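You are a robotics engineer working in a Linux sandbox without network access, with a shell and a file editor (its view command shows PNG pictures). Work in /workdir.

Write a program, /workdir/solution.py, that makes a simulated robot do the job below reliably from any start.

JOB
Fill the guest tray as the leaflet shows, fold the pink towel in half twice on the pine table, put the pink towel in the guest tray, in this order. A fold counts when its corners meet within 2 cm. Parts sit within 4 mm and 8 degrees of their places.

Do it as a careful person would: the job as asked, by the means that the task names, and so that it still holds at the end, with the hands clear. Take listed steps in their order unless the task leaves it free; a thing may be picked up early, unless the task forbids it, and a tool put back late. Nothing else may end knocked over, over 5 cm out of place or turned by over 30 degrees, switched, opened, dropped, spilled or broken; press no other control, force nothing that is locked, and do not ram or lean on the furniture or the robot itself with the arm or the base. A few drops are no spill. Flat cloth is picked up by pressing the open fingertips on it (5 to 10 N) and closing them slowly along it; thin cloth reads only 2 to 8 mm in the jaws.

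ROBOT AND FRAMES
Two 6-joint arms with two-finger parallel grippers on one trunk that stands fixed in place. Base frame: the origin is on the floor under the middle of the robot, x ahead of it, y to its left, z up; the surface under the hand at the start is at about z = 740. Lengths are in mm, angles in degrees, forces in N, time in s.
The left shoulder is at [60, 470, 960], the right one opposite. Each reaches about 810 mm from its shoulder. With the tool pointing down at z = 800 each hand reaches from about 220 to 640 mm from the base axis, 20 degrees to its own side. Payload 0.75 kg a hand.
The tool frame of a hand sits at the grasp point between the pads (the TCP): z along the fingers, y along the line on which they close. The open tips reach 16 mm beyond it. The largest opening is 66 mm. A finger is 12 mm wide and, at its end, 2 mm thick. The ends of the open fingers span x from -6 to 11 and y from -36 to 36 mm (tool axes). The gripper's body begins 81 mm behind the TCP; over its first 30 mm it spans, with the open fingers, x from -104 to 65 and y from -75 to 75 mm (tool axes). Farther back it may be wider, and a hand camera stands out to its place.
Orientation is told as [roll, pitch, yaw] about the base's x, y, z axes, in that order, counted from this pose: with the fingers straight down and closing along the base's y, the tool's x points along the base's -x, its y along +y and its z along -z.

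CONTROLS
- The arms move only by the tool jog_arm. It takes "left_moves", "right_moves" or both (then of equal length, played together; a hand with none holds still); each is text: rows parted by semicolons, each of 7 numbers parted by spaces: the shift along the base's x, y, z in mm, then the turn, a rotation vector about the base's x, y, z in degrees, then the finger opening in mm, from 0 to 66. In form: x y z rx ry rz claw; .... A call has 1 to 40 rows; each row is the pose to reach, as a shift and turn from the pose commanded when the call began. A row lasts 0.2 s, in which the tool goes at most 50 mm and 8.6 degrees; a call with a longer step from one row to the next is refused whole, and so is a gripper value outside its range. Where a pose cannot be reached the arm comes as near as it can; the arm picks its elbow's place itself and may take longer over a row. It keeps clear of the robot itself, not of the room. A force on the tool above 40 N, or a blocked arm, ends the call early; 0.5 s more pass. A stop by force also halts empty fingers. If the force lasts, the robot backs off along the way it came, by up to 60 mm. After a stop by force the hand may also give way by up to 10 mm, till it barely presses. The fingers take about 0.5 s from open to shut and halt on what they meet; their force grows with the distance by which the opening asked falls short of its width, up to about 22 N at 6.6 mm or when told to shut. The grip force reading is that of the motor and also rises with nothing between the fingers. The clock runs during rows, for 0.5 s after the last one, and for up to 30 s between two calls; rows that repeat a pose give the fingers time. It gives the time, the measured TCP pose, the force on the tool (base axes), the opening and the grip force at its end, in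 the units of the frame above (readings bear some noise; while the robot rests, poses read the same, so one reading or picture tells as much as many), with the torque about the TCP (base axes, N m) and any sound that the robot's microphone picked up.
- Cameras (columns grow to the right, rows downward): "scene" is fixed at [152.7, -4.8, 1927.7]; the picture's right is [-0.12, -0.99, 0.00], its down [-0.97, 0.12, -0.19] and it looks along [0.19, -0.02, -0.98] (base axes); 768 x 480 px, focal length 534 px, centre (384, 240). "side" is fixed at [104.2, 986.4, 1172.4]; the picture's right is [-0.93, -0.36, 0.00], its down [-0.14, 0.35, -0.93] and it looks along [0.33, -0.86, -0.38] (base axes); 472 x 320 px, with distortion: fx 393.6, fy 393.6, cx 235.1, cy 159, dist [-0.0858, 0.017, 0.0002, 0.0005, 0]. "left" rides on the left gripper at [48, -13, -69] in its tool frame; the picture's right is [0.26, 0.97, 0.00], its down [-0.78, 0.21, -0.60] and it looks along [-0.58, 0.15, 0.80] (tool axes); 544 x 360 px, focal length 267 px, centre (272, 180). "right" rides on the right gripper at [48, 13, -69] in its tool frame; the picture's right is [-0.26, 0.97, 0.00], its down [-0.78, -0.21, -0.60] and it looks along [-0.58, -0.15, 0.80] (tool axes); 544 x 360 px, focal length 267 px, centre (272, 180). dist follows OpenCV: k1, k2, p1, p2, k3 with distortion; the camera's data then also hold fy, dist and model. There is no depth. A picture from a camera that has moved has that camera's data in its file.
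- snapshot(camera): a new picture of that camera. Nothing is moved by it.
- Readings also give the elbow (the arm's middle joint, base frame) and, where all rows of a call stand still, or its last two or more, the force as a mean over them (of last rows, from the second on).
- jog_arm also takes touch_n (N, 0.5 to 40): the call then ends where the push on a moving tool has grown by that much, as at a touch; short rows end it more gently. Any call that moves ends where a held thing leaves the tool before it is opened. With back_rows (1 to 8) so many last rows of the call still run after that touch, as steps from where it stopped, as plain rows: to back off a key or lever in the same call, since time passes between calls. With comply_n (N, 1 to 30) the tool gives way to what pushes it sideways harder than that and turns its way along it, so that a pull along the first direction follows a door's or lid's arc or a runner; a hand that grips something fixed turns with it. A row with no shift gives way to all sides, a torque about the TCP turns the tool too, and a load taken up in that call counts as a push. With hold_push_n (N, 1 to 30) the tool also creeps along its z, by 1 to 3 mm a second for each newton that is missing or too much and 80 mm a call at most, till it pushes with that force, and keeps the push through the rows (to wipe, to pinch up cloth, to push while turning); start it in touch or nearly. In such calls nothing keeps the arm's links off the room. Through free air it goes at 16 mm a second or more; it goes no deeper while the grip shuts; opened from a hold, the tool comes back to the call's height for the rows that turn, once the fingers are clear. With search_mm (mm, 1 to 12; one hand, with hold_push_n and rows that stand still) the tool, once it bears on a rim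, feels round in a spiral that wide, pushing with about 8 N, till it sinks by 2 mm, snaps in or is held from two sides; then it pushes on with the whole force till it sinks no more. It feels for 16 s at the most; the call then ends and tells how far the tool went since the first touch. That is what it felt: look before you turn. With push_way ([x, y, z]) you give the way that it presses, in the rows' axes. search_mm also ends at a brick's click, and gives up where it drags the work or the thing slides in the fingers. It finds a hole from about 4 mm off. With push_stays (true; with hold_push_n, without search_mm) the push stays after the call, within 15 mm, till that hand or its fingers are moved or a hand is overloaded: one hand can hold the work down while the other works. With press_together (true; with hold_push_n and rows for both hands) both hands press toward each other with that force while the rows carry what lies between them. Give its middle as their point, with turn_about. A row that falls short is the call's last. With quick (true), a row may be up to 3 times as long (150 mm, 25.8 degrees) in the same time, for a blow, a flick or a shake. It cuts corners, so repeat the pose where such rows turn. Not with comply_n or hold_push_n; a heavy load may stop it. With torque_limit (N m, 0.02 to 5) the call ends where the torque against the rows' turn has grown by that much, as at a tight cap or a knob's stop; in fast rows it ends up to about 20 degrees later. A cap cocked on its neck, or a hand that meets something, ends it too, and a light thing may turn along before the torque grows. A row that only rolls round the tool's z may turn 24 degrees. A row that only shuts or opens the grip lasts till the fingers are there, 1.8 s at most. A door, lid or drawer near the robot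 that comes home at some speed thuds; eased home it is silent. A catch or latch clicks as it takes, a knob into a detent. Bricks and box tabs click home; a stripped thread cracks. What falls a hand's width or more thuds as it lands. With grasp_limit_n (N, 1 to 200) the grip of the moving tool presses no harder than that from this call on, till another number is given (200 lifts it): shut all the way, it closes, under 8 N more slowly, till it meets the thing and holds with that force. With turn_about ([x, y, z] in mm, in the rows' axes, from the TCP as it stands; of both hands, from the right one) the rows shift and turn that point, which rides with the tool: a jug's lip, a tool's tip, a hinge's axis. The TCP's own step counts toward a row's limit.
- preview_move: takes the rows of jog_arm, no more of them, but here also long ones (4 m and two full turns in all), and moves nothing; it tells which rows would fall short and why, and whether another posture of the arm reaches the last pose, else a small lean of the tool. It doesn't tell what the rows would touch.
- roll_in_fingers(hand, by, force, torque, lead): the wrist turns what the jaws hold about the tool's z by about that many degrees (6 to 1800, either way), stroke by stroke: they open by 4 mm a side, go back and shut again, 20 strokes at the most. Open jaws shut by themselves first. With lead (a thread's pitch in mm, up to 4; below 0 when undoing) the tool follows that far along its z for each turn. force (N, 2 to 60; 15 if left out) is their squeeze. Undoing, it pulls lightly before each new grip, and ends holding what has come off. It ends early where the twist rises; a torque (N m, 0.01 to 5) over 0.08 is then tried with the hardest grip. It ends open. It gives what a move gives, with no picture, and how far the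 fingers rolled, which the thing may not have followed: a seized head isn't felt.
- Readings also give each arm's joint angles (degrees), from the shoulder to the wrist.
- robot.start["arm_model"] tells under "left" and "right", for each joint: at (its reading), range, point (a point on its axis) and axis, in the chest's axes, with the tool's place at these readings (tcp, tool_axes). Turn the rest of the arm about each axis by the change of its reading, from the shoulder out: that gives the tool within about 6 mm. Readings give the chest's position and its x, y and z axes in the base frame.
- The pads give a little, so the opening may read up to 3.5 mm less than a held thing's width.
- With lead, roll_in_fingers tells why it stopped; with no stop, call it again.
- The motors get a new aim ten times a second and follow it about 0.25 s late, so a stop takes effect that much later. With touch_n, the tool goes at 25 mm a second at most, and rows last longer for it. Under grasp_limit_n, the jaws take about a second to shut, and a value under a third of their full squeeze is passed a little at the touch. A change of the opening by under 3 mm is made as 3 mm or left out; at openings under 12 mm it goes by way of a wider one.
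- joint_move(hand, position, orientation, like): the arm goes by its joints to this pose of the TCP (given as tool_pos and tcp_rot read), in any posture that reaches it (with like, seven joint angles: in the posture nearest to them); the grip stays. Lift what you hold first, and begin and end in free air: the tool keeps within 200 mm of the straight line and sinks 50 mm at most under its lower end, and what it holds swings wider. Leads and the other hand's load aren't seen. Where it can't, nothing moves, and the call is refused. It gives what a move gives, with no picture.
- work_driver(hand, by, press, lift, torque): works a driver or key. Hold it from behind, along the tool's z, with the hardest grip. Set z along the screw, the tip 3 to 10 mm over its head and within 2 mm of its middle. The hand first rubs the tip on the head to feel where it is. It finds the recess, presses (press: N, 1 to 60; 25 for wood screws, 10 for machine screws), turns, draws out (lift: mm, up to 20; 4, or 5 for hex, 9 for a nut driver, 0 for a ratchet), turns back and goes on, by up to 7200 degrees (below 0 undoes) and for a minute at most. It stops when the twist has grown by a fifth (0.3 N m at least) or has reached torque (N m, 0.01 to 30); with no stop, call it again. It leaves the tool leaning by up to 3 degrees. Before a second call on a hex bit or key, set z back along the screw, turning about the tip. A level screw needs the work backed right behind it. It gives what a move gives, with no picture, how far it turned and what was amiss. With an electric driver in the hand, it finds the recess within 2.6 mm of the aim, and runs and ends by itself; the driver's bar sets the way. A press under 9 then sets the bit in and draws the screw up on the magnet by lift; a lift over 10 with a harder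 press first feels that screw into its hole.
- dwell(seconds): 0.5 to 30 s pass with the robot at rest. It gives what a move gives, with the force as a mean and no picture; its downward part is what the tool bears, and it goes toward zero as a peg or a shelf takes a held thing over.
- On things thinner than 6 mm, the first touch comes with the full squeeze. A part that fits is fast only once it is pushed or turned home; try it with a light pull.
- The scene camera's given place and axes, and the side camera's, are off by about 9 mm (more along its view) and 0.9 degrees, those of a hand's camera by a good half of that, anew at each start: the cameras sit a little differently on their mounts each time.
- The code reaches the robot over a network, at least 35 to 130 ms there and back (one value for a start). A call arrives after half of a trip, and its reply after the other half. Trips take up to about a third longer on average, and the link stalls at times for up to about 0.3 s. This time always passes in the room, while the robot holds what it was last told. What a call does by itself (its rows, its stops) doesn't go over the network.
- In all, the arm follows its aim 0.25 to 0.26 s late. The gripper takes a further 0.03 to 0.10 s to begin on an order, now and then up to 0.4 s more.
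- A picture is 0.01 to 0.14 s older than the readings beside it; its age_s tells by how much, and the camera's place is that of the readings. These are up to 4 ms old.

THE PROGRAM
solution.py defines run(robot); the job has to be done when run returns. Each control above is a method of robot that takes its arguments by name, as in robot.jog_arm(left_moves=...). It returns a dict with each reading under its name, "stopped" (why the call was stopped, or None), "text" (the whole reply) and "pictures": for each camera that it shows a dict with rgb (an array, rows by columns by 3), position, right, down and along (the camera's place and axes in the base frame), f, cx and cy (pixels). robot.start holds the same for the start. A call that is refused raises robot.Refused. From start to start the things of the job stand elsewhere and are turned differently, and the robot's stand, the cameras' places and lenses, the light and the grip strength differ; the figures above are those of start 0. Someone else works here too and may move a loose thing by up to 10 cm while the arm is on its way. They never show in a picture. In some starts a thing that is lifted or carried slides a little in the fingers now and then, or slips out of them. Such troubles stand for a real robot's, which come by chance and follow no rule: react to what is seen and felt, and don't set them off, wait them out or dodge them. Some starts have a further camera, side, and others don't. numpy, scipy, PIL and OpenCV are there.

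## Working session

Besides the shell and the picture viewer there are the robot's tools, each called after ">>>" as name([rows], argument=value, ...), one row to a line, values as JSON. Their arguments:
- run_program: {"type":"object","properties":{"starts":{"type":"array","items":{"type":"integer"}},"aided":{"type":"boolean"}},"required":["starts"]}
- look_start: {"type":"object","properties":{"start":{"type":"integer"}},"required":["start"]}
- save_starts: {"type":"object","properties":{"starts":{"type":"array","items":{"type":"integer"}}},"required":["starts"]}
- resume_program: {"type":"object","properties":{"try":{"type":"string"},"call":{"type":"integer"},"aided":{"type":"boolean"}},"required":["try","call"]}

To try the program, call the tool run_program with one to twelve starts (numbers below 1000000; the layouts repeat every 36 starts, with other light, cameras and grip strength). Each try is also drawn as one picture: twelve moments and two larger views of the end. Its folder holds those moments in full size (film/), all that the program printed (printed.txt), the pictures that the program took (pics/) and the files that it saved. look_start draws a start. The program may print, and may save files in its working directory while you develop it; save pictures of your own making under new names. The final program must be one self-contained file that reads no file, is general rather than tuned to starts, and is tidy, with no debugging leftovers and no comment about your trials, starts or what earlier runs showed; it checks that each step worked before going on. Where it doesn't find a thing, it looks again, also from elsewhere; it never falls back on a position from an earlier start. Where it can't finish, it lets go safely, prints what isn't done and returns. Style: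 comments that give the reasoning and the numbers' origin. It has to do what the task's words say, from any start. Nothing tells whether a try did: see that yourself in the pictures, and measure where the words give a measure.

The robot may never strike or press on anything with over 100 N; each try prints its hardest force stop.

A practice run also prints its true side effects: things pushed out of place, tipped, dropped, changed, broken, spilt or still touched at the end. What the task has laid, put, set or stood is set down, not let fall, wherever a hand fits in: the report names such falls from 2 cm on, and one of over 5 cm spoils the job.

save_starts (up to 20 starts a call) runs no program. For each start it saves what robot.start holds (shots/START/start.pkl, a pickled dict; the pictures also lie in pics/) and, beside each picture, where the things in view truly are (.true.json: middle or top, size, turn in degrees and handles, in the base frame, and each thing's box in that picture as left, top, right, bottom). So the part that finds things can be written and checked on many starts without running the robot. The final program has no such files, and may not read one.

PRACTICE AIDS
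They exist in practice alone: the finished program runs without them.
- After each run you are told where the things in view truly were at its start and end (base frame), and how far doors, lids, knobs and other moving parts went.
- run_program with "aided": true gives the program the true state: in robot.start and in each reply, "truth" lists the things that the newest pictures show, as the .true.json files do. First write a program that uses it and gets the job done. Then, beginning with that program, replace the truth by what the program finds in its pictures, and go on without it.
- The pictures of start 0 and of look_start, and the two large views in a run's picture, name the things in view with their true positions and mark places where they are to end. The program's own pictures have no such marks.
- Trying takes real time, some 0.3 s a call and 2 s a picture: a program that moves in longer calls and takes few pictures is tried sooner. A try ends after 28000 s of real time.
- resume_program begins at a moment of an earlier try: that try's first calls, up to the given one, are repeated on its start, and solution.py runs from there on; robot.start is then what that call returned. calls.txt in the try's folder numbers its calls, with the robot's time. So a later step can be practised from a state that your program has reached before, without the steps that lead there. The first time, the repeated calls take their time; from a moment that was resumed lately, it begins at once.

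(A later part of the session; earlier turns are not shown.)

```bash
cd /workdir; sed -n 222,350p src/70_towel.py
```

```text
                    # The push finds the cloth at 16 mm/s or more, which takes up to 20 rows.
                    openings = [OPEN] * 21 + [*np.linspace(OPEN, 0, 12)]
                    for _ in range(4):    # the robot breaks off where a rising fold falls back
                        self.rig.play({hand: [(*pose, opening) for opening in openings]}, False, hold_push_n=8, push_way=[0, 0, -1])
                        if not self.rig.stopped:
                            break
                        pose, openings = hand.pose(), np.linspace(hand.width, 0, 9)
                    self.rig.jump(hand, *raised(hand.pose(), 30))
                    self.check(hand)
                    return True
        return False

    def fetch(self, shape):
        """What lies on the tray, or out of the left hand's reach, the right one brings to the middle of the table."""
        right = self.rig.right
        if not (not self.on_tray(shape) and self.take_tip(right, shape, range(90, 450, 45))
                or self.take_ridge(right, shape) or self.take_tip(right, shape, range(90, 450, 45))):
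            raise Failed("the towel lies out of reach")
        # It is lifted clear of the bottles before it goes sideways.
        self.haul({right: [raised(right.pose(), 200), over(right.place, tool_axes(right.bearing(right.place), 25), 480)]})
        self.put_down(right, np.array([STRING_X, 110, TABLE_Z]))

    def on_tray(self, shape):
        inside = (shape.outline - self.table.tray.place) @ self.table.tray.pose()[1]
        return (np.abs(inside[:, :2]) < TRAY_HALF - 20).all(1).any()

    def put_down(self, hand, spot):
        axes = tool_axes(hand.bearing(spot), 30)
        self.rig.move({hand: [over(spot, axes, height) for height in (max(tips(hand)[2] - TABLE_Z, 50), 50)]}, 28, free=False)
        self.rig.grip({hand: 40}, 2)
        self.rig.move({hand: [raised(hand.pose(), 70)]}, 20)

    def string_out(self):
        """Let the towel hang from the left hand, and lay it down as a rope along y."""
        left = self.rig.left
        top, end = np.array([STRING_X, HANG_Y, TABLE_Z + DIAGONAL + 35]), np.array([STRING_X, STRING_END, TABLE_Z + 25])
        hanging, upright = tool_axes(left.bearing(top), 20), tool_axes(0)
        self.haul({left: [raised(left.pose(), 150), (top, hanging)]}, 35)
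        self.rig.robot.dwell(seconds=1)
        self.haul({left: [(top - 25 * UP, hanging), (top + 330 * LEFT - 400 * UP, upright), (end, upright)]})

    def take_diagonal(self, shape):
        """Get two opposite corners into the hands. Returns how much cloth is between them."""
        left, right = self.rig.hands
        # After a failed round it lies along y. Taken by its ends again, it would keep the same tangle.
        first = 180 + (35, -20, 0, 20, -35)[self.rounds % 5] if self.rounds else 125
        # Folded, it is taken by its top corner alone.
        folded, self.folds = self.folds, 0
        first, under = {1: (135, LAYER), 2: (225, 3 * LAYER)}.get(folded, (first, 0))
        if self.on_tray(shape) or not self.take_tip(left, shape, first + np.arange(0, 360, 30), under):
            self.fetch(shape)
            raise Failed("the towel had to be fetched")
        for _ in range(4):
            self.string_out()
            shape = Shape(self.world.look("scene"))
            length = norm((shape.tip(-LEFT)[0] - tips(left))[:2])
            show(self.table,'strung %.0f'%length)
            if length > DIAGONAL - TIP_DEPTH - 25:
                if not self.take_tip(right, shape, [-90]):
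                    break
                return length - TIP_DEPTH
            self.release({left: LEFT})
            if not self.take_tip(left, shape, [-90]):
                break
        raise Failed("no two opposite corners of the towel were found")

    def pair(self, axes, x, height, span):
        """A pose for each hand, so far apart along y, over the towel's place."""
        middle = self.home[1] + LENGTH / 2
        return {hand: over(np.array([x, middle + hand.side * span / 2, 0]), axes[hand], height) for hand in self.rig.hands}

    def haul_pair(self, axes, *legs):
        poses = [self.pair(axes, *leg) for leg in legs]
        self.haul({hand: [pose[hand] for pose in poses] for hand in self.rig.hands})

    def swing_pair(self, axes, *rows):
        poses = [self.pair(axes, *row) for row in rows]
        self.rig.play({hand: [pose[hand] for pose in poses] for hand in self.rig.hands}, False, quick=True)
        self.check(*self.rig.hands)

    def lay_out(self, axes, span, *legs):
        """Let the towel hang between the hands, just clear of the table, then sweep it away from the
        robot and go on through these (x, height). At 325 mm/s the lower edge trails; slowly, it tucks under."""
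        if tips(self.rig.left)[2] < TABLE_Z + 200:
            self.haul_pair(axes, (410, 200, span - 20))
        self.haul_pair(axes, (340, 335, span - 15), (260, 330, span), (255, 290, span))
        self.rig.robot.dwell(seconds=1)
        self.swing_pair(axes, *((x, height, span) for x, height in ((320, 245), (385, 200), (440, 165), (475, 142), (495, 130))))
        self.haul_pair(axes, *((x, height, span) for x, height in legs))

    def lay_triangles(self, span):
        """Laid down by its diagonal, the towel is two triangles, one partly on the other. Returns
        the upper one's apex, and the hand whose corner shares a short edge with that."""
        rig, (left, right) = self.rig, self.rig.hands
        axes = {left: tool_axes(0, 5), right: tool_axes(0, 20)}
        for slack in (90, 200):
            # Slack and a shake let both triangles drop; taut, they would stay rolled up.
            self.haul_pair(axes, (420, 250, span - 110), (410, 380 + slack / 3, span - slack))
            self.swing_pair(axes, *((410 + x, 380 + slack / 3 + z, span - slack) for x, z in ([(60, -40)] * 2 + [(-50, 30)] * 2) * 2 + [(0, 0)]))
            self.lay_out(axes, span - 10, (515, 80), (530, 35))
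            shape = Shape(self.world.look("scene"))
            apexes = {hand: shape.tip(toward(180 - 35 * hand.side))[0] for hand in rig.hands}
            show(self.table,'triangle')
            for hand in shape.uppermost(apexes):
                edges = np.array([at_height(tips(other), TABLE_Z) - apexes[hand] for other in (self.partner(hand), hand)])
                apex = Corner(apexes[hand], unit(edges), LAYER)
                ok=shape.has(apex,20)
                log('  apex',hand.name,np.int32(np.linalg.norm(edges, axis=1)),ok,round(apex.gap),cerr(apex))
                if ok and (np.abs(np.linalg.norm(edges, axis=1) - [LENGTH - 45, WIDTH - 50]) < [60, 100]).all():
                    return apex, hand
        raise Failed("the towel has not opened")

    def partner(self, hand):
        return self.rig.right if hand is self.rig.left else self.rig.left

    def spread(self, shape):
        """Get a long edge into the hands, and lay the towel out by it."""
        apex, taker = self.lay_triangles(self.take_diagonal(shape))
        keeper = self.partner(taker)
        edge, inward = apex.beside(0, BESIDE + 2)
        end = Stance(self.home + [200, LENGTH / 2 + taker.side * (LENGTH / 2 - 21), 0], level([-1, -taker.side, 0]), (6, 12, 0), -1, height=25)
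        taking, laying = self.plan(taker, Stance(edge + 10 * inward, inward, (4, 8, 12), opening=56), end)
        self.haul({taker: [over(tips(taker), taker.axes, 12)]})
        self.release({taker: taker.side * LEFT})
        self.pinch({taker: (edge, inward, taking)}, TIP_DEPTH, 56)
        self.lay_out({taker: laying, keeper: keeper.axes}, LENGTH - 60, (510, 70), (520, 25))
        self.release({taker: -end.inward, keeper: keeper.side * LEFT})

    # ---- folding
```

```bash
cd /workdir; cat src/60_cloth.py src/80_run.py; cat dev/main2.py; cat dev/ears.py; cat dev/hooks.py | head -120
```

```text
# --------------------------------------------------------------------------
# The towel in pictures
# --------------------------------------------------------------------------

LENGTH, WIDTH, LAYER = 432.0, 272.0, 6.0     # of the towel, measured lying flat
DIAGONAL = np.hypot(LENGTH, WIDTH)
AHEAD, LEFT = np.eye(3)[:2]


class Corner:
    """A corner of cloth that lies so thick, and the ways that its two edges run."""

    def __init__(self, place, edges, thickness):
        self.place, self.edges, self.thickness = place, np.array(edges), thickness

    @property
    def inward(self):
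        return unit(self.edges.sum(0))

    def beside(self, edge, distance):
        """The point so far along one of its edges, and the way into the cloth there."""
        along, other = self.edges[edge], self.edges[1 - edge]
        return self.place + distance * along, unit(other - along * (along @ other))

    def edge_offsets(self, view, points, outward, reach):
        """How far outside each point the pink ends, and whether that is clear to see."""
        line = np.arange(-reach - 6, reach + 6.1, 0.5)
        # An edge shows its foot to an eye outside it, and else its top.
        height = 1 if (view.pose()[0] - self.place) @ outward > 0 else self.thickness
        uv = view.project(points[:, None] + line[:, None] * outward + height * UP)
        pink = sample(view.likeness("pink"), uv)
        # The thin shadow along an edge is as dark as the robot, but not as wide.
        thin = 5 if view.hand else 2
        robot = grown(~grown(~grown(view.likeness("robot"), 1), thin), thin)
        bare = (1 - pink) * (sample(np.float32(robot), uv) < 0.5)
        pink, bare = (ndimage.uniform_filter1d(v * view.within(uv, 0), 10) for v in (pink, bare))
        fall = pink[:, :-10] * bare[:, 10:]
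        weight = np.maximum(fall - 0.7 * fall.max(1, keepdims=True), 1e-9)
        return weight @ line[5:-5] / weight.sum(1), fall.max(1) > 0.4

    def fit(self, view, reach, lengths=(90, 90)):
        """Fit a line to so much of each edge, and move to where they cross. A curled
        tip is thus taken as if it lay flat. Returns how many edges were found."""
        lines, count = [], 0
        for edge, other, length in zip(self.edges, self.edges[::-1], lengths):
            outward = unit(edge * (edge @ other) - other)
            along = np.arange(10, length + 1, 2.0)
            offsets, found = self.edge_offsets(view, self.place + along[:, None] * edge, outward, reach)
            terms, line = np.stack([np.ones(len(along)), along], 1), np.zeros(2)
            if found.sum() >= 8:
                line[0] = np.median(offsets[found])
                for noise in (6, 4, 2, 1.5, 1.5):
                    weights = found / (1 + ((offsets - terms @ line) / noise) ** 2)
                    # A short piece tells little of the slope, so that is drawn toward the old one.
                    line = np.linalg.solve(terms.T @ (weights[:, None] * terms) + np.diag([0, 400]), terms.T @ (weights * offsets))
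                good = (found & (np.abs(offsets - terms @ line) < 2.5)).sum() >= max(8, 0.6 * found.sum())
                line, count = line * good, count + good
            lines.append((self.place + line[0] * outward, unit(edge + line[1] * outward)))
        (a, u), (b, v) = lines
        self.place, self.edges = a + u * np.cross(b - a, v)[2] / np.cross(u, v)[2], np.array([u, v])
        return count

    def layers(self, view):
        """The corners that show from above a stack: the top layer's first, then those of the outline."""
        line = np.arange(-15, 55, 0.5)
        grid = self.place + line[:, None, None] * self.edges[0] + line[:, None] * self.edges[1]
        uv = view.project(grid + self.thickness * UP)
        shade, pink = sample(np.log(view.planes[1]), uv), sample(view.likeness("pink"), uv) > 0.5
        # The top layer ends at a step of shade, which is sharper than a shadow and twice as steep as the pile's grain.
        fine, coarse = (ndimage.gaussian_gradient_magnitude(shade, blur) for blur in (1.5, 5))
        patches = blobs(~grown(~pink | (fine - coarse > 0.011), 3))
        if not patches:
            raise Failed("a corner of the towel is not where it was")
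        top, cloth = grown(max(patches, key=lambda patch: patch[-50:, -50:].sum()), 6), grown(blobs(~grown(~pink, 3))[0], 3)
        return np.array([at_height(view.hit(uv[mask][(grid[mask] @ ([share, 1 - share] @ self.edges)).argmin()],
                                            self.place[2] + height * self.thickness), self.place[2])
                         for mask, share, height in ((top, 0.5, 1), (cloth, 0.3, 0.6), (cloth, 0.5, 0.6), (cloth, 0.7, 0.6))])


def gap(points):
    """The greatest distance between any two."""
    return max(norm(a - b) for a, b in itertools.combinations(points, 2))


class Shape:
    """The towel's outline in a picture of the scene camera, as points on the table."""

    def __init__(self, view):
        self.view = view
        pink = np.uint8(cv2.resize(view.likeness("pink"), None, fx=3, fy=3) > 0.5)
        pink = cv2.morphologyEx(pink, cv2.MORPH_OPEN, np.ones((7, 7)))
        outlines = [view.hit((contour[:, 0] - 1) / 3, TABLE_Z + LAYER / 2) * [1, 1, 0] + TABLE_Z * UP
                    for contour in cv2.findContours(pink, cv2.RETR_EXTERNAL, cv2.CHAIN_APPROX_NONE)[0]]
        areas = [cv2.contourArea(np.float32(points[:, :2])) * (150 < points[:, 0].mean() < 950) for points in outlines]
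        if max(areas, default=0) < 4000:
            raise Failed("the towel is not to be seen")
        self.outline, self.area = outlines[np.argmax(areas)], max(areas)

    def tip(self, way):
        """The outline's farthest point in a direction, and the way into the cloth from there."""
        reach = self.outline @ way
        k = reach.argmax()
        points = np.roll(self.outline, -k, axis=0)
        beyond = np.nonzero(np.linalg.norm(points - points[0], axis=1) > 45)[0]
        chord = level(points[beyond[0]] - points[beyond[-1]])
        inward = np.cross(UP, chord)
        inward *= -np.sign(inward @ way)
        near = np.vstack([points[:beyond[0]], points[beyond[-1]:]])
        depth = near @ inward
        return near[depth < depth.min() + 3].mean(0), inward

    def seam(self, start, way):
        """How plainly the edge of one layer on another runs on from here, about that way."""
        shade, plainest = np.log(self.view.planes[1]), 0.0
        for turn in range(-20, 21, 2):
            line = start + 1.5 * LAYER * UP + np.arange(16, 86, 2)[:, None, None] * (rot_z(turn) @ way)
            profile = np.median(sample(shade, self.view.project(line + np.arange(-12, 13)[:, None] * (rot_z(turn + 90) @ way))), axis=0)
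            plainest = max(plainest, np.abs(profile[4:-4] - (profile[:-8] + profile[8:]) / 2).max())
        return plainest

    def uppermost(self, apexes):
        """Of two overlapping triangles, the upper one's edge runs on from the notch
        between their apexes. Returns the keys of those that may be on top."""
        ends = np.array(list(apexes.values()))
        i, j = sorted(np.linalg.norm(self.outline - end, axis=1).argmin() for end in ends)
        arc = self.outline[i:j + 1] if j - i < len(self.outline) / 2 else np.vstack([self.outline[j:], self.outline[:i]])
        depths = np.abs(np.cross(arc - ends[0], unit(ends[1] - ends[0]))[:, 2])
        if not 100 < norm(ends[1] - ends[0]) < 300 or depths.max() < 10:
            return list(apexes)
        notch = arc[depths.argmax()]
        log('  seams',[round(1000*self.seam(notch, unit(notch - a))) for a in apexes.values()])
        return [max(apexes, key=lambda key: self.seam(notch, unit(notch - apexes[key])))]

    def has(self, corner, reach=30):
        """Fit a corner that is known to within `reach`, and tell whether the cloth fills it."""
        corner.fit(self.view, reach)
        fitted = corner.fit(self.view, 12) == 2 and abs(corner.edges[0] @ corner.edges[1]) < 0.4
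        # Blur and curl round a corner off by up to 10 mm; a dog-ear takes more.
        corner.gap = np.linalg.norm(self.outline - corner.place, axis=1).min()
        return fitted and np.linalg.norm(self.outline - corner.place, axis=1).min() < 13

    def hides(self, corner):
        """Whether an arm is in the way of seeing this corner."""
        around = corner.place + np.array([15 * toward(angle) for angle in range(0, 360, 30)])
        return sample(self.view.likeness("robot"), self.view.project(around)).mean() > 0.25

    def corners(self, thickness):
        """The corners of the rectangle round it, each fitted to its own edges: near right,
        far right, far left and near left. One that the cloth does not fill is None."""
        box = cv2.boxPoints(cv2.minAreaRect(np.float32(self.outline[:, :2])))
        box = np.array([at_height(p, TABLE_Z) for p in sorted(box, key=lambda p: heading(p - box.mean(0)))])
        corners = [Corner(box[k], [unit(box[j] - box[k]) for j in (k - 1, (k + 1) % 4)], thickness) for k in range(4)]
        return [corner if self.has(corner) else None for corner in corners]


# --------------------------------------------------------------------------
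# The job
# --------------------------------------------------------------------------

def run(robot):
    table = Table(robot)
    filler, folder = Filler(table), Folder(table)
    nothing = "the tray is not filled, and the towel is neither folded nor in the tray"
    # The last step only looks, unless the towel has disturbed a part.
    for step, worker, undone in ((table.survey, filler, nothing), (filler.fill, filler, nothing),
                                 (folder.work, folder, "the towel does not lie folded in the tray"),
                                 (filler.fill, filler, "a part has left its place in the tray")):
        try:
            step()
        except Failed as failure:
            with contextlib.suppress(Failed):
                worker.recover()
                table.park()
            print("Not done: %s (%s)." % (undone, failure))
            return
    print("Done: the tray is filled, and the folded towel lies in it.")
LIMIT=1200; MEET=31.0
RNG=np.random.default_rng(int(os.getcwd().split('start')[-1])+1000*int(os.getcwd().split('/')[-1][:3])) if 'start' in os.getcwd() else None
FACTORS=dict(ry=(-7,-3),in2=(27,32),landr=(27,30))
_step=Folder.step; _first=Folder.first_fold
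def first(F,held):
    V.update({k:o[RNG.integers(2)] for k,o in FACTORS.items()}); log('TRIAL',{k:V[k] for k in FACTORS}); _first(F,held)
Folder.first_fold=first
_take=Folder.take_packet
def take(F): stack(True); log('  before',stack()); _take(F)
Folder.take_packet=take
def _lim(self,shape):
    if self.rig.time>LIMIT and (self.mishaps>2 or self.folds==0 and shape.area<0.7*LENGTH*WIDTH): raise RuntimeError('time')
    if _step(self,shape):
        show(self.table,'DONE')
        if self.rig.time>LIMIT: return True
        raise Spoilt('again')
Folder.step=_lim
@guarded
def run(robot):
    T=Table(robot); T.side='side' in robot.start['pictures']
    T.survey(); F=Filler(T); F.fill(); checkpoint('filled',T); log('FILLED',T.rig.time)
    Folder(T).work(); F.fill(); print('done',T.rig.time)
import sys,cv2,numpy as np,glob,re,os; sys.path.insert(0,'dev')
from pk import load
ims=[]
for d in sorted(glob.glob('runs/%s_start*'%sys.argv[1])):
    R=None; tr=''
    for l in open(d+'/log.txt'):
        if l.startswith('LOOK'): n=int(l.split()[1])
        if l.startswith('TRIAL'): t=eval(l[6:]); tr=' '.join(str(t[k]) for k in ('aside','depth','brush','h2') if k in t)
        if re.match(r'  SEEN[%s]'%sys.argv[2],l):
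            R=R or load(os.path.basename(d)); im=cv2.resize(R[n]['pic']['rgb'][10:270,170:470],None,fx=.7,fy=.7,interpolation=cv2.INTER_AREA)
            ims.append(cv2.putText(im,'%s S%s %s'%(d.split('start')[1],l[6],tr),(2,12),0,.42,(0,0,255),1))
ims+=[ims[0]*0]*(-len(ims)%8)
cv2.imwrite('view/a.png',np.vstack([np.hstack(ims[k:k+8]) for k in range(0,len(ims),8)])[...,::-1])

# ---- dev hooks
import pickle, time, traceback, os
np.set_printoptions(linewidth=200,suppress=True,precision=1)
_log=open(os.environ.get('LOGFILE','log.txt'),'w')
def log(*a): print(*a,file=_log,flush=True)
def truth(r,name='pink towel'):
    for t in r.get('truth',[]):
        if t['name']==name and 'top' not in t: return t
class _Rec(list):
    f=None
    def append(s,e):
        if 'LOGFILE' not in os.environ:
            s.f=s.f or open('log.pkl','wb'); pickle.dump(e,s.f); s.f.flush()
        list.append(s,None)
REC=_Rec(); TRUTH={}; CALLS=[]
class Recorder:
    def __init__(s,robot): s.r=robot; s.start=robot.start; s.Refused=robot.Refused; CALLS.append(('start',{},robot.start))
    def __getattr__(s,n):
        def f(**k):
            r=getattr(s.r,n)(**k); CALLS.append((n,k,{a:b for a,b in r.items() if a!='pictures'}))
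            for t in r.get('truth') or []:
                if 'top' not in t: TRUTH[t['name']]=t
            if r.get('stopped'): log('STOP',r['stopped'])
            return r
        return f
def _rec_look(self,name):
    r=self.rig.robot.snapshot(camera=name); h=self.cameras[name].holder
    REC.append(dict(cam=name,pic=r['pictures'][name],q=h and h.q.copy(),width=h and h.width,truth=r.get('truth'),time=getattr(self.rig,'time',0)))
    log('LOOK',len(REC)-1,name,'t=%.1f'%getattr(self.rig,'time',0),'call',len(CALLS)-1)
    return self.take_in(name,r['pictures'][name])
World.look=_rec_look
def err(t):
    T=TRUTH.get(t.name)
    if T is None or t.local is None: return ''
    p,A=t.pose(); c=p+A[:,2]*t.solid[:,2].max()/2
    return 'err %s%s tilt %.1f/%s'%(c-T['centre'],' yaw %.1f'%wrap(t.yaw-T['yaw']-90,180) if 'soap' in t.name or 'tray' in t.name else '',np.degrees(np.arccos(min(1,A[2,2]))),T.get('tilt'))
_fit=World.fit; ONFIT=[]
def _log_fit(self,view,thing,*a,**k):
    self.last=None; ok=_fit(self,view,thing,*a,**k); L=self.last
    if L: log('   fit',thing.name,ok,'%d/%d/%d chi %.1f sd %.2f'%(L['good'].sum(),L['shown'].sum(),len(L['good']),L['chi'],L['misfit'][L['good']].std() if L['good'].any() else 9),err(thing) if ok else '')
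    for f in ONFIT: f(self,view,thing,ok,L)
    return ok
World.fit=_log_fit
def guarded(main):
    def run(robot):
        try: main(Recorder(robot))
        except Failed as e: print('FAILED',e); log('FAILED',e)
        except SystemError: pass
        except Exception as e: log(traceback.format_exc()); print('CRASH',repr(e)[:200])
        finally:
            if 'LOGFILE' not in os.environ: pickle.dump(CALLS,open('calls.pkl','wb'))
    return run
# checkpoints for resume_program
class _P(pickle.Pickler):
    def persistent_id(s,o):
        if isinstance(o,Recorder): return ('robot','')
        if isinstance(o,type) and globals().get(o.__name__) is o and o.__module__==Table.__module__: return ('class',o.__name__)
class _U(pickle.Unpickler):
    def persistent_load(s,p): return s.robot if p[0]=='robot' else globals()[p[1]]
BASE=[0]
def checkpoint(name,obj):
    n=BASE[0]+len(CALLS)-1; log('CHECKPOINT',name,'call',n,'t',obj.rig.time)
    if 'LOGFILE' not in os.environ:
        with open('ck_%s.pkl'%name,'wb') as f: _P(f).dump((n,obj))
def restore(robot,path):
    u=_U(open(path,'rb')); u.robot=robot; n,obj=u.load(); BASE[0]=n; return obj
def film(T,*cams):
    for c in cams:
        if c=='side' and not getattr(T,'side',True): continue
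        try: r=T.rig.robot.snapshot(camera=c)
        except T.rig.robot.Refused: T.side=False; continue
        h=T.world.cameras[c].holder if c!='side' else None
        REC.append(dict(cam=c,pic=r['pictures'][c],q=h and h.q.copy(),width=h and h.width,truth=r.get('truth'),time=T.rig.time))
    t=TRUTH.get('pink towel'); L,R=T.rig.hands
    log('FILM',len(REC)-1,'t%.0f'%T.rig.time,t and (np.int32(t['own_corners']).tolist(),t['lies_open']),'L',L.place.round(),L.width,'R',R.place.round(),R.width)
    return t and np.array(t['own_corners'])
```

```bash
cd /workdir; cat src/50_parts.py
```

```text
# --------------------------------------------------------------------------
# Filling the tray
# --------------------------------------------------------------------------

# The leaflet's order. For each part: its width in the jaws, and the height at
# which the pads take it, so that the tips stay over the rim of its seat.
PARTS = {"soap dish": (56, 17.5), "guest soap": (40, 20), "tumbler": (56, 62),
         "guest shampoo": (30, 48), "guest lotion": (30, 48)}
PAD = np.array([2.5, 0.0, 10.0])         # the middle of the pads' ends, in tool axes
DISH_FLOOR, DISH_WALL = 4.0, 3.2
# Spreads, in tool axes, of a thing just gripped and of one that may have slid or swung.
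GRIPPED, SLID = (1, 0.7, 0.7, 0.7, 1, 1.5), (6, 1, 8, 2, 12, 3)
NUDGED = (1.5, 1.5, 0, 0, 0, 0.5)        # in base axes, of a thing that may have been touched


class Grasp:
    """A way to take a thing: the tool's pose in the thing's frame."""

    def __init__(self, cost, point, axes, width, opening):
        self.cost, self.point, self.width, self.opening = cost, np.array(point, float), width, opening
        self.local = (self.point - axes @ PAD, axes)

    def tool(self, pose):
        return compose(pose, self.local)


class Filler:
    """Brings the parts to their seats. Only the right hand reaches the tray,
    so the left one sets a part down between the arms for it."""

    def __init__(self, table):
        self.table, self.rig, self.world = table, table.rig, table.world
        self.gripped = 0.0                   # the opening at which the last thing was taken
        self.spurned = []                    # the hand's headings at which this part would not go in
        self.done = set()                    # the parts that have been seen in their seats

    def seat(self, thing):
        """The thing that this one sits in, its pose there, and the seat's depth."""
        if thing.name == "guest soap":
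            dish = self.table.things["soap dish"]
            return dish, compose(dish.pose(), (DISH_FLOOR * UP, np.eye(3))), 20 - DISH_FLOOR
        tray = self.table.tray
        return tray, compose(tray.pose(), (np.array([*POCKETS[thing.name][0], POCKET_Z]), np.eye(3))), BOARD_Z - POCKET_Z

    def is_seated(self, thing):
        """Judged at its top, which is what the pictures show and which tells a lean too."""
        if thing.name == "guest soap" and self.table.things["soap dish"].local is None:
            return False
        p, axes = relative(self.seat(thing)[1], thing.pose())
        off = p + thing.solid[:, 2].max() * (axes[:, 2] - UP)
        askew = abs(wrap(heading(axes[:, 0]), 180)) if thing.name in OBLONG else 0
        lean = np.degrees(np.arccos(min(1, axes[2, 2])))
        # A round thing has 1.5 mm of play in its pocket; on the rim, its top would be 8 mm off or more.
        # Once a part has passed, only a gross change counts, as the scene camera errs by 3 mm.
        slack = 2 if thing in self.done else 1
        return max(norm(off[:2]), abs(off[2])) < slack * (3.2 if thing.name in OBLONG else 5) and max(askew, lean) < slack * 6

    @staticmethod
    def lower_edge(thing):
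        """The way toward the edge that a thing stands on, in its own axes."""
        return min((toward(angle) for angle in range(0, 360, 90)), key=lambda way: thing.pose()[1][2] @ way)

    def grasps(self, thing, final):
        """The ways to take a thing. For the seat they must be neat; for a
        handover an oblong thing may be taken askew, and the dish by a wall."""
        width, height = PARTS[thing.name]
        turns, tilts = range(0, 360, 180 if thing.name in OBLONG else 15), range(-16, 25 if final else 49, 8)
        if thing.name == "guest soap" and norm(thing.place - self.seat(thing)[1][0]) < 15:
            height, tilts = 24.5, (0,)       # in the dish, only its top can be had
        if thing.on_edge:
            # The jaws close on the two faces, at the upper edge.
            down, size = self.lower_edge(thing), thing.solid.max(0)
            for side, tilt, along, gap in itertools.product((-1, 1), range(-32, 33, 8), (-0.7, 0, 0.7), (28, 12)):
                ahead = rot_z(tilt) @ down
                point = size * (0.5 * UP - down + along * np.cross(UP, down)) + 8 * down
                if not final:
                    yield Grasp(0.5 * abs(tilt) + 20 * abs(along) - 0.3 * (gap - 28), point,
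                                np.array([side * np.cross(UP, ahead), side * UP, ahead]).T, size[2], size[2] + gap)
            return
        if not thing.upright:
            # The jaws close level across it, and the tool leans one way to take it and the other way to stand it up.
            up = heading(thing.pose()[1][2])
            for side, tilt, along, out, opening in itertools.product((-1, 1), range(10, 81, 10), (0, 15), (0, 4), (OPEN, width + 12)):
                axes = tool_axes(up + 90 + 90 * side, side * tilt)
                point = (height - along) * UP + out * thing.pose()[1][2]
                if not final:
                    yield Grasp(0.3 * abs(tilt - 45) + along + 3 * out + 0.3 * (OPEN - opening), point, axes, width, min(opening, OPEN))
            return
        ways = [(0, turn, [0, 0, height], width, min(OPEN, width + 26)) for turn in turns]
        if not final and thing.name == "guest soap" and len(tilts) > 1:
            ways = [(abs(askew), turn + askew, [0, 0, 14], width, OPEN) for turn in turns for askew in range(-30, 31, 10)]
        if not final and thing.name == "soap dish":
            for turn, askew, side in itertools.product(range(0, 360, 90), range(-30, 31, 15), (-1, 1)):
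                wall = toward(turn + 90) * side * (np.array([42.5, 28, 0]) - DISH_WALL / 2)
                ways.append((40 + abs(askew), turn + askew, wall + 16 * UP, DISH_WALL, 28))
        for (cost, turn, point, width, opening), tilt in itertools.product(ways, tilts):
            yield Grasp(cost + 0.5 * abs(tilt - 3), point, tool_axes(turn, tilt), width, opening)

    def strain(self, hand, pose, opening, heights):
        """The cost of a tool pose: a twisted wrist, a stretched arm and things
        close by all count. It is infinite where the pose cannot be had."""
        if not (hand.can_reach(*pose) and hand.can_reach(*raised(pose, 50))):
            return np.inf
        q, points = hand.joints(*pose), gripper_points(hand, opening)
        blocked = [self.table.clearance(points, pose, one) < 3 for one in heights]
        if blocked[0]:
            return np.inf
        return 0.08 * abs(q[5]) + 0.1 * abs(q[3]) + 1.5 * max(0, 55 - q[2]) + 15 * sum(blocked)

    def surroundings(self, thing, seated):
        """Height maps with wider and wider margins. At its seat the fingers
        go in beside the walls, for which the heights in PARTS allow."""
        without = [thing, self.table.tray, self.seat(thing)[0]] if seated else [thing]
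        # The towel gives way round a thing that has fallen onto it.
        heap = 0 if thing.dropped and self.world.heap[cells(thing.place)] else HEAP_HEIGHT
        return [self.table.heights(without, margin, heap) for margin in (4, 8, 16, 28)]

    def turns(self, thing, pose):
        """The poses that are as good as this one."""
        return [(pose[0], pose[1] @ rot_z(turn)) for turn in range(0, 360, 180 if thing.name in OBLONG else 15)]

    def transfer(self, hand, thing, start, here, targets, there, final):
        """The cheapest way for a hand to take a thing from the pose `start`
        to one of the (cost, pose) targets: its cost, the grasp and the target."""
        best, onward = (np.inf, None, None), {}
        costs = [(grasp.cost + self.strain(hand, grasp.tool(start), grasp.opening, here), grasp)
                 for grasp in self.grasps(thing, final)]
        for cost, grasp in sorted(costs, key=lambda pair: pair[0]):
            if cost + min([np.inf] + [more for more, _ in targets]) >= best[0]:
                break
            # How a round thing is put down depends on the tool's lean alone.
            key = grasp if thing.name in OBLONG else round(grasp.local[1][2, 0], 2)
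            if key not in onward:
                onward[key] = min(((more + self.strain(hand, grasp.tool(pose), grasp.width + 10, there), pose)
                                   for more, target in targets for pose in self.turns(thing, target)), key=lambda pair: pair[0])
            if cost + onward[key][0] < best[0]:
                best = (cost + onward[key][0], grasp, onward[key][1])
        return best

    def plan(self, thing):
        """The next move for this thing: the hand, what it takes, its grasp, and
        where it sets that down, which is None for the seat."""
        left, right = self.rig.hands
        seat = self.seat(thing)[1]
        at_seat, around = self.surroundings(thing, True), self.surroundings(thing, False)
        here = at_seat if norm(thing.place - seat[0]) < 15 and thing.upright else around
        cost, grasp, _ = self.transfer(right, thing, thing.pose(), here, [(0, seat)], at_seat, True)
        if cost < 90:
            return right, thing, grasp, None
        plans = [(cost, right, grasp, None)]
        spots = [(place, rot_z(right.bearing(place) + turn)) for place in self.free_spots(thing, (left, right), 45)
                 for turn in ((-40, 0, 40) if thing.name in OBLONG else (0,))]
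        if thing.on_edge:
            # It is stood on that edge again, leaning halfway to its base, and from there it falls flat.
            leaning = rot_vec(45 * np.cross(UP, self.lower_edge(thing)))
            spots = [(0, (place - (thing.solid @ leaning[2]).min() * UP, rot_z(yaw) @ leaning))
                     for place in self.free_spots(thing, (left, right), 60, 0.2) for yaw in range(0, 360, 45)]
        else:
            spots = [(self.transfer(right, thing, spot, around, [(20, seat)], at_seat, True)[0], spot) for spot in spots]
        plans += [(cost, hand, grasp, spot) for hand in (left, right)
                  for cost, grasp, spot in [self.transfer(hand, thing, thing.pose(), here, spots, around, False)]]
        cost, hand, grasp, spot = min(plans, key=lambda plan: plan[0])
        if cost < np.inf:
            return hand, thing, grasp, spot
        # Another part is in the way: the nearest one is moved to where there is room.
        loose = [other for other in map(self.table.things.get, PARTS)
                 if other is not thing and other.local is not None and not self.is_seated(other)]
        for other in sorted(loose, key=lambda other: norm(other.place - thing.place)):
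            around = self.surroundings(other, False)
            for hand in (left, right):
                spots = [(0, (place, rot_z(other.yaw))) for place in self.free_spots(other, (hand,), 110, 0.1)]
                cost, grasp, spot = self.transfer(hand, other, other.pose(), around, spots, around, False)
                if cost < np.inf and norm(other.place - thing.place) < 220:
                    return hand, other, grasp, spot
        raise Failed("no way was found to take it to the tray")

    def free_spots(self, thing, hands, wanted, nearby=0.0):
        """Some places on the bare table that these hands reach, if possible with
        so much room. `nearby` is the cost of each millimetre from the thing."""
        table = self.table
        room = CELL * ndimage.distance_transform_edt(table.top & (table.heights([thing], 0) == TABLE_Z))
        room -= np.linalg.norm(thing.solid[:, :2], axis=1).max()
        cost = np.where(room < 8, np.inf, 2 * np.maximum(wanted - room, 0))
        cost += nearby * np.linalg.norm(GROUND - thing.place, axis=-1)
        for hand in hands:
            # The upright tool reaches 570 mm, a leaning one 690.
            away = np.linalg.norm(GROUND[..., :2] - hand.shoulder[:2], axis=-1)
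            cost += np.where((away > 690) | (away < 260), np.inf, np.maximum(away - 530, 0))
        spots = []
        while len(spots) < 5 and cost.min() < np.inf:
            spots.append(GROUND[np.unravel_index(cost.argmin(), cost.shape)])
            cost[np.linalg.norm(GROUND - spots[-1], axis=-1) < 40] = np.inf
        return spots

    def glance(self, hand, thing=None):
        """Look with this hand and fit all that stands about, but for `thing`."""
        view = self.world.look(hand.name)
        fitted = [other for other in self.table.things.values()
                  if other is not thing and other.local is not None and not other.holder
                  and self.world.fit(view, other, least=0.12 if other is self.table.tray else 0.35)]
        return view, fitted

    def pick(self, hand, thing, grasp):
        """Close in on the thing, looking twice on the way, and lift it."""
        rig, world = self.rig, self.world
        planned = thing.pose()
        pose = grasp.tool(planned)
        over = thing.corners()[:, 2].max() - (pose[0] + pose[1] @ PAD)[2] + 16
        self.table.travel({hand: (pose[0] + (over + 10) * UP - 45 * pose[1][:, 2], pose[1], grasp.opening)})
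        for height in (over, 0):
            view, _ = self.glance(hand, thing)
            if not self.table.follow(view, thing, thing.place):
                thing.local = None
                raise Failed("the %s is not where it was" % thing.name)
            if norm(thing.place - planned[0]) > 25 or thing.pose()[1][:, 2] @ planned[1][:, 2] < 0.9:
                raise Failed("the %s has been moved" % thing.name)
            if self.is_seated(thing):
                self.done.add(thing)
                raise Failed("the %s looks seated from close by, but not from afar" % thing.name)
            pose = grasp.tool(thing.pose())
            if height == 0:
                rig.settle(hand, raised(pose, over), max(1.5, (grasp.opening - grasp.width) / 5))
            rig.move({hand: [raised(pose, height)]}, 18)
        rig.settle(hand, pose, 1.5, 2)
        rig.expect({hand: pose})
        # Gently up to the thing, then with the full force.
        rig.play({hand: [(*hand.pose(), opening) for opening in (*np.linspace(hand.opening, grasp.width - 2, 4)[1:], 0)]}, False)
        if not max(1.5, grasp.width - 4.5) < hand.width < 1.3 * grasp.width + 3:
            world.loosen([thing], NUDGED)
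            raise Failed("the fingers missed the %s" % thing.name)
        # The jaws have centred it between them and, unless they stay wide, squared it to them.
        p, axes = relative(hand.pose(), thing.pose())
        taken = p + axes @ grasp.point
        if thing.on_edge:
            axes = rot_vec(np.degrees(np.cross(axes[:, 2], [0, np.sign(axes[1, 2]), 0]))) @ axes
        elif thing.name in OBLONG and hand.width < grasp.width + 1.5:
            axes = rot_vec(wrap(heading(axes.T @ [0, 1, 0]), 90) * axes[:, 2]) @ axes
        thing.local, thing.holder = (taken * [1, 0, 1] - axes @ grasp.point, axes), hand
        world.doubt(thing, GRIPPED)
        self.gripped = hand.width
        rig.move({hand: [raised(hand.pose(), 15 if thing.upright else 40)]}, 8)
        self.check_hold(world.look(hand.name), thing)

    def check_hold(self, view, thing):
        """Make sure that the thing is still held, and fit it; a slide is allowed
        for only if it does not fit as it was."""
        hand, world = thing.holder, self.world
        if self.rig.stopped or hand.width < max(1.5, self.gripped - 6):
            raise Failed("the %s has slipped" % thing.name)
        first, cov = thing.local, world.cov.copy()
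        for spread in (None, SLID):
            if spread:
                world.doubt(thing, spread)
            if world.fit(view, thing, 0.7):
                log('   hold',hand.width,relative(first,thing.local)[0],turn_between(first[1],thing.local[1]))
                return
        # Reflections can spoil part of the outline, and a wall grip hides most of it.
        world.cov = cov
        world.fit(view, thing, 0.4)
        log('   hold unseen',hand.width)

    def carrying(self, thing, target):
        """The tool pose that brings the held thing to the target pose."""
        return compose(target, inverse(thing.local))

    def carry(self, hand, thing, goal):
        """Travel with a load in stages of 45 mm, feeling the grip after each: a
        bottle that has slid down to its cap would drag the tray along."""
        last = hand.pose()
        for corner in self.table.route(hand, goal, 13, self.table.heights(margin=16)) + [goal]:
            stages = rows_needed(last, corner, 45, 40)
            for k in range(1, stages + 1):
                if norm(corner[0] - last[0]) + norm(turn_between(last[1], corner[1])) > 2:
                    self.rig.move({hand: [blend(last, corner, k / stages)]}, 24)
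                if self.rig.stopped or hand.width < max(1.5, self.gripped - 6):
                    raise Failed("the %s has slipped" % thing.name)
            last = corner
        self.rig.expect({hand: goal})

    def let_go(self, hand, thing, opening, fall=0.0):
        """Open where the thing stands, rise clear of it, and see it stand."""
        thing.local, thing.holder, held = (thing.place - fall * UP, rot_z(thing.yaw)), None, hand.width
        thing.dropped = False
        for _ in range(4):
            self.rig.grip({hand: min(OPEN, held + opening)}, relax=not fall)
            if hand.width > held + 2.5:
                break
            # The tips have wedged in the seat and would lift it: try 3 mm higher.
            self.rig.grip({hand: 0})
            self.rig.move({hand: [raised(hand.pose(), 3)]})
        rise = thing.corners()[:, 2].max() - hand.place[2] + TIP
        self.rig.move({hand: [raised(hand.pose(), max(rise, 0) + 25)]}, 12)
        z, spread = self.world.footing(thing.place)
        if z == TABLE_Z:
            thing.local = (at_height(thing.place, z), thing.local[1])
        self.world.doubt(thing, np.minimum(spread, (4, 4, 2, 2, 2, 4)))
        self.table.follow(self.glance(hand, thing)[0], thing, thing.place)

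    def set_down(self, hand, thing, spot):
        self.carry(hand, thing, raised(self.carrying(thing, spot), 15))
        self.check_hold(self.glance(hand)[0], thing)
        self.rig.move({hand: [raised(self.carrying(thing, spot), height) for height in (6, -3)]}, 6, free=False)
        if thing.on_edge:
            # The lower finger is drawn out from under it.
            self.rig.grip({hand: hand.width + 20}, 3, relax=True)
            self.rig.move({hand: [(hand.place - 35 * level(hand.axes[:, 2]), hand.axes)]}, 6)
            thing.local, thing.holder = (at_height(thing.place, TABLE_Z), rot_z(thing.yaw)), None
            self.world.doubt(thing, STANDING)
        else:
            self.let_go(hand, thing, 24)

    def insert(self, hand, thing):
        """Steer the thing over its seat by the hand's camera, which shows both, and lower it in."""
        rig, world, tray = self.rig, self.world, self.table.tray
        _, seat, depth = self.seat(thing)
        heights = self.surroundings(thing, True)
        # A shadow beside the tray can pass for its edge, so a new attempt is made with a new view.
        turn = np.argmin([self.strain(hand, pose, hand.width + 10, heights)
                          + sum(20 for old in self.spurned if abs(wrap(heading(pose[1][:, 1]) - old)) < 40)
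                          for pose in (self.carrying(thing, pose) for pose in self.turns(thing, seat))])
        inside = [tray] + [other for other in map(self.table.things.get, PARTS) if other.local is not None and self.is_seated(other)]

        def over(height, aside=0):
            p, axes = self.turns(thing, self.seat(thing)[1])[turn]
            return self.carrying(thing, (p + aside + height * UP, axes))

        def look():
            view, fitted = self.glance(hand)
            self.check_hold(view, thing)
            return fitted

        self.carry(hand, thing, over(max(depth + 14, 32)))
        if not set(inside) & set(look()):
            view = world.look("scene")
            if not any(world.fit(view, other) for other in inside):
                raise Failed("the tray is not where it was")
        for aside in [np.zeros(3)] * 3 + [1.6 * toward(angle) for angle in (180, 0, 60, 240, 120, 300)]:
            if not hand.can_reach(*over(0)) and norm(turn_between(over(0)[1], hand.axes)) > 4:
                break    # it has swung in the jaws
            rig.approach(hand, over(depth + 3, aside))
            look()
            if rig.settle(hand, over(depth + 3, aside), 0.9) > 1.6:
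                continue
            log('   above',relative(self.seat(thing)[1],thing.pose())[0])
            # Fingers that open below the seat's rim wedge in it, so the thing may have to fall a few millimetres.
            tips = -(thing.local[1].T @ (thing.local[0] - TIP * UP))[2]
            fall = max(0.0, depth + (5.5 if thing.name == "guest soap" else 2) - tips)
            # A first short way in tells whether it stands on the rim, before much force builds up.
            height = hand.place[2]
            rig.move({hand: [over(depth - 4, aside)]}, 2.5, free=False)
            log('   first',height-hand.place[2])
            if height - hand.place[2] > 4.2:
                rig.move({hand: [over(fall if fall > 2 else fall - 2.5, aside)]}, 3, free=fall > 2)
            world.loosen(inside, NUDGED)
            for other in inside[1:]:
                world.loosen([other], 0.2 * np.array(NUDGED))
            look()
            log('   down',relative(self.seat(thing)[1],thing.pose())[0],fall)
            off = thing.place - self.seat(thing)[1][0]
            if norm(off[:2]) < 3 and off[2] < fall + (2.3 if thing.name == "soap dish" else 3.3):
                self.let_go(hand, thing, 5 if thing.name == "guest soap" else 7, fall)
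                log('   released',relative(self.seat(thing)[1],thing.pose())[0])
                self.spurned = []
                return
        self.spurned.append(heading(hand.axes[:, 1]))
        raise Failed("the %s does not go into its seat" % thing.name)

    def put_aside(self, hand, thing):
        """Stand a held thing on the bare table, right below it if there is room."""
        if hand.width < self.gripped - 6:
            # Only a bottle's cap is that much narrower; its middle is 72 mm up.
            p, axes = thing.local
            thing.local = (p + axes[:, 2] * (axes[:, 2] @ (PAD - p) - 72), axes)
            self.gripped = hand.width
        heights = self.surroundings(thing, False)
        places = [at_height(thing.place, TABLE_Z)] + self.free_spots(thing, (hand,), 30, 0.5)
        spots = [(self.strain(hand, self.carrying(thing, pose), hand.width + 24, heights) + 0.5 * norm(place - thing.place), pose)
                 for place in places for pose in self.turns(thing, (place, rot_z(thing.yaw)))
                 if self.table.clearance(thing.solid, raised(pose, 1), heights[1]) > 0 and self.table.top[cells(place)]]
        self.set_down(hand, thing, min(spots, key=lambda spot: spot[0])[1])

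    def recover(self):
        """After a mishap: put down what is still held, and open."""
        for thing in self.table.things.values():
            hand, thing.handled = thing.holder, True
            if hand and hand.width > 1.5 and not self.rig.stopped:
                try:
                    self.put_aside(hand, thing)
                except (Failed, ValueError) as failure:
                    log('FAILED aside',failure)
            if thing.holder:
                thing.dropped = True
                z, spread = self.world.footing(thing.place, True)
                if hand.width > 1.5 and thing.upright and not self.rig.stopped:
                    self.rig.move({hand: [raised(hand.pose(), z - thing.place[2])]}, 6, free=False)
                thing.local, thing.holder = (at_height(thing.place, z), rot_z(thing.yaw)), None
                self.world.doubt(thing, spread)
        for hand in self.rig.hands:
            if hand.opening == 0:
                self.rig.grip({hand: min(OPEN, hand.width + 12)})

    def tell_faces(self, dish):
        """Standing on its edge, the dish has the same outline from both sides. But along
        its hollow side the shade changes in steps. Turns the belief the right way round."""
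        steps, down, size = {}, self.lower_edge(dish), dish.solid.max(0)
        across = np.linspace(-0.93, 0.93, 40)[:, None] * np.cross(UP, down)
        for side in (1, -1):
            face = size * (across - np.linspace(0, 0.6, 7)[:, None, None] * down + (side > 0) * UP)
            facing = heading(-side * dish.local[1][:, 2])
            poses = [(hand, self.table.look_pose(hand, dish.place, tool_axes(facing + turn, tilt), 220))
                     for turn in (0, -30, 30, -55, 55) for tilt in (20, 0) for hand in self.rig.hands]
            for hand, pose in [(hand, pose) for hand, pose in poses if hand.can_reach(*pose)][:1]:
                self.table.park(*(other for other in self.rig.hands if other is not hand))
                self.table.travel({hand: (*pose, OPEN)}, 40)
                view = self.world.look(hand.name)
                self.world.fit(view, dish)
                shade = sample(view.light, view.project(face @ dish.local[1].T + dish.place))
                steps[side] = np.median(np.abs(shade[:, 2:] - shade[:, :-2]).max(1))
        log('   faces',steps)
        # A side that could not be seen counts as halfway between the two kinds.
        if steps.get(-1, 0.33) > steps.get(1, 0.33):
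            dish.local = compose(dish.local, (size[2] * UP, rot_y(180)))

    def bring(self, thing, seen):
        """Move a thing one step nearer to its seat."""
        if thing.dropped or not (seen and thing.upright):
            self.table.search(thing)
            if self.is_seated(thing):
                self.done.add(thing)
                return
        if thing.name == "soap dish" and thing.local[1][2, 2] < 0.2:
            self.tell_faces(thing)
        hand, taken, grasp, spot = self.plan(thing)
        log('PLAN',taken.name,hand.name,'tilt %.0f'%np.degrees(np.arccos(-grasp.local[1][2,2])),'w',grasp.width,'spot',spot and spot[0],'' if taken.upright else 'LYING')
        self.pick(hand, taken, grasp)
        if spot:
            self.set_down(hand, taken, spot)
        else:
            self.insert(hand, thing)

    def fill(self):
        """Work on the first part that is not in its seat, until all are."""
        parts, trouble, tries = list(map(self.table.things.get, PARTS)), "it keeps being moved", []
        while True:
            view = self.table.overview()
            seen = [thing for thing in self.table.things.values() if self.table.follow(view, thing)]
            loose = [thing for thing in parts if thing.local is None or not self.is_seated(thing)
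                     or thing not in seen and thing not in self.done]
            self.done = set(parts) - set(loose)
            if not loose:
                return
            tries.append(loose[0])
            if tries.count(loose[0]) > 12:
                raise Failed("the %s is not in its place: %s" % (loose[0].name, trouble))
            try:
                # Nothing is carried about while another part may stand in the way unseen.
                for other in loose[1:]:
                    if other not in seen:
                        with contextlib.suppress(Failed):
                            self.table.search(other)
                self.bring(loose[0], loose[0] in seen)
            except Failed as failure:
                trouble = str(failure)
                log('FAILED',trouble)
                self.recover()
```

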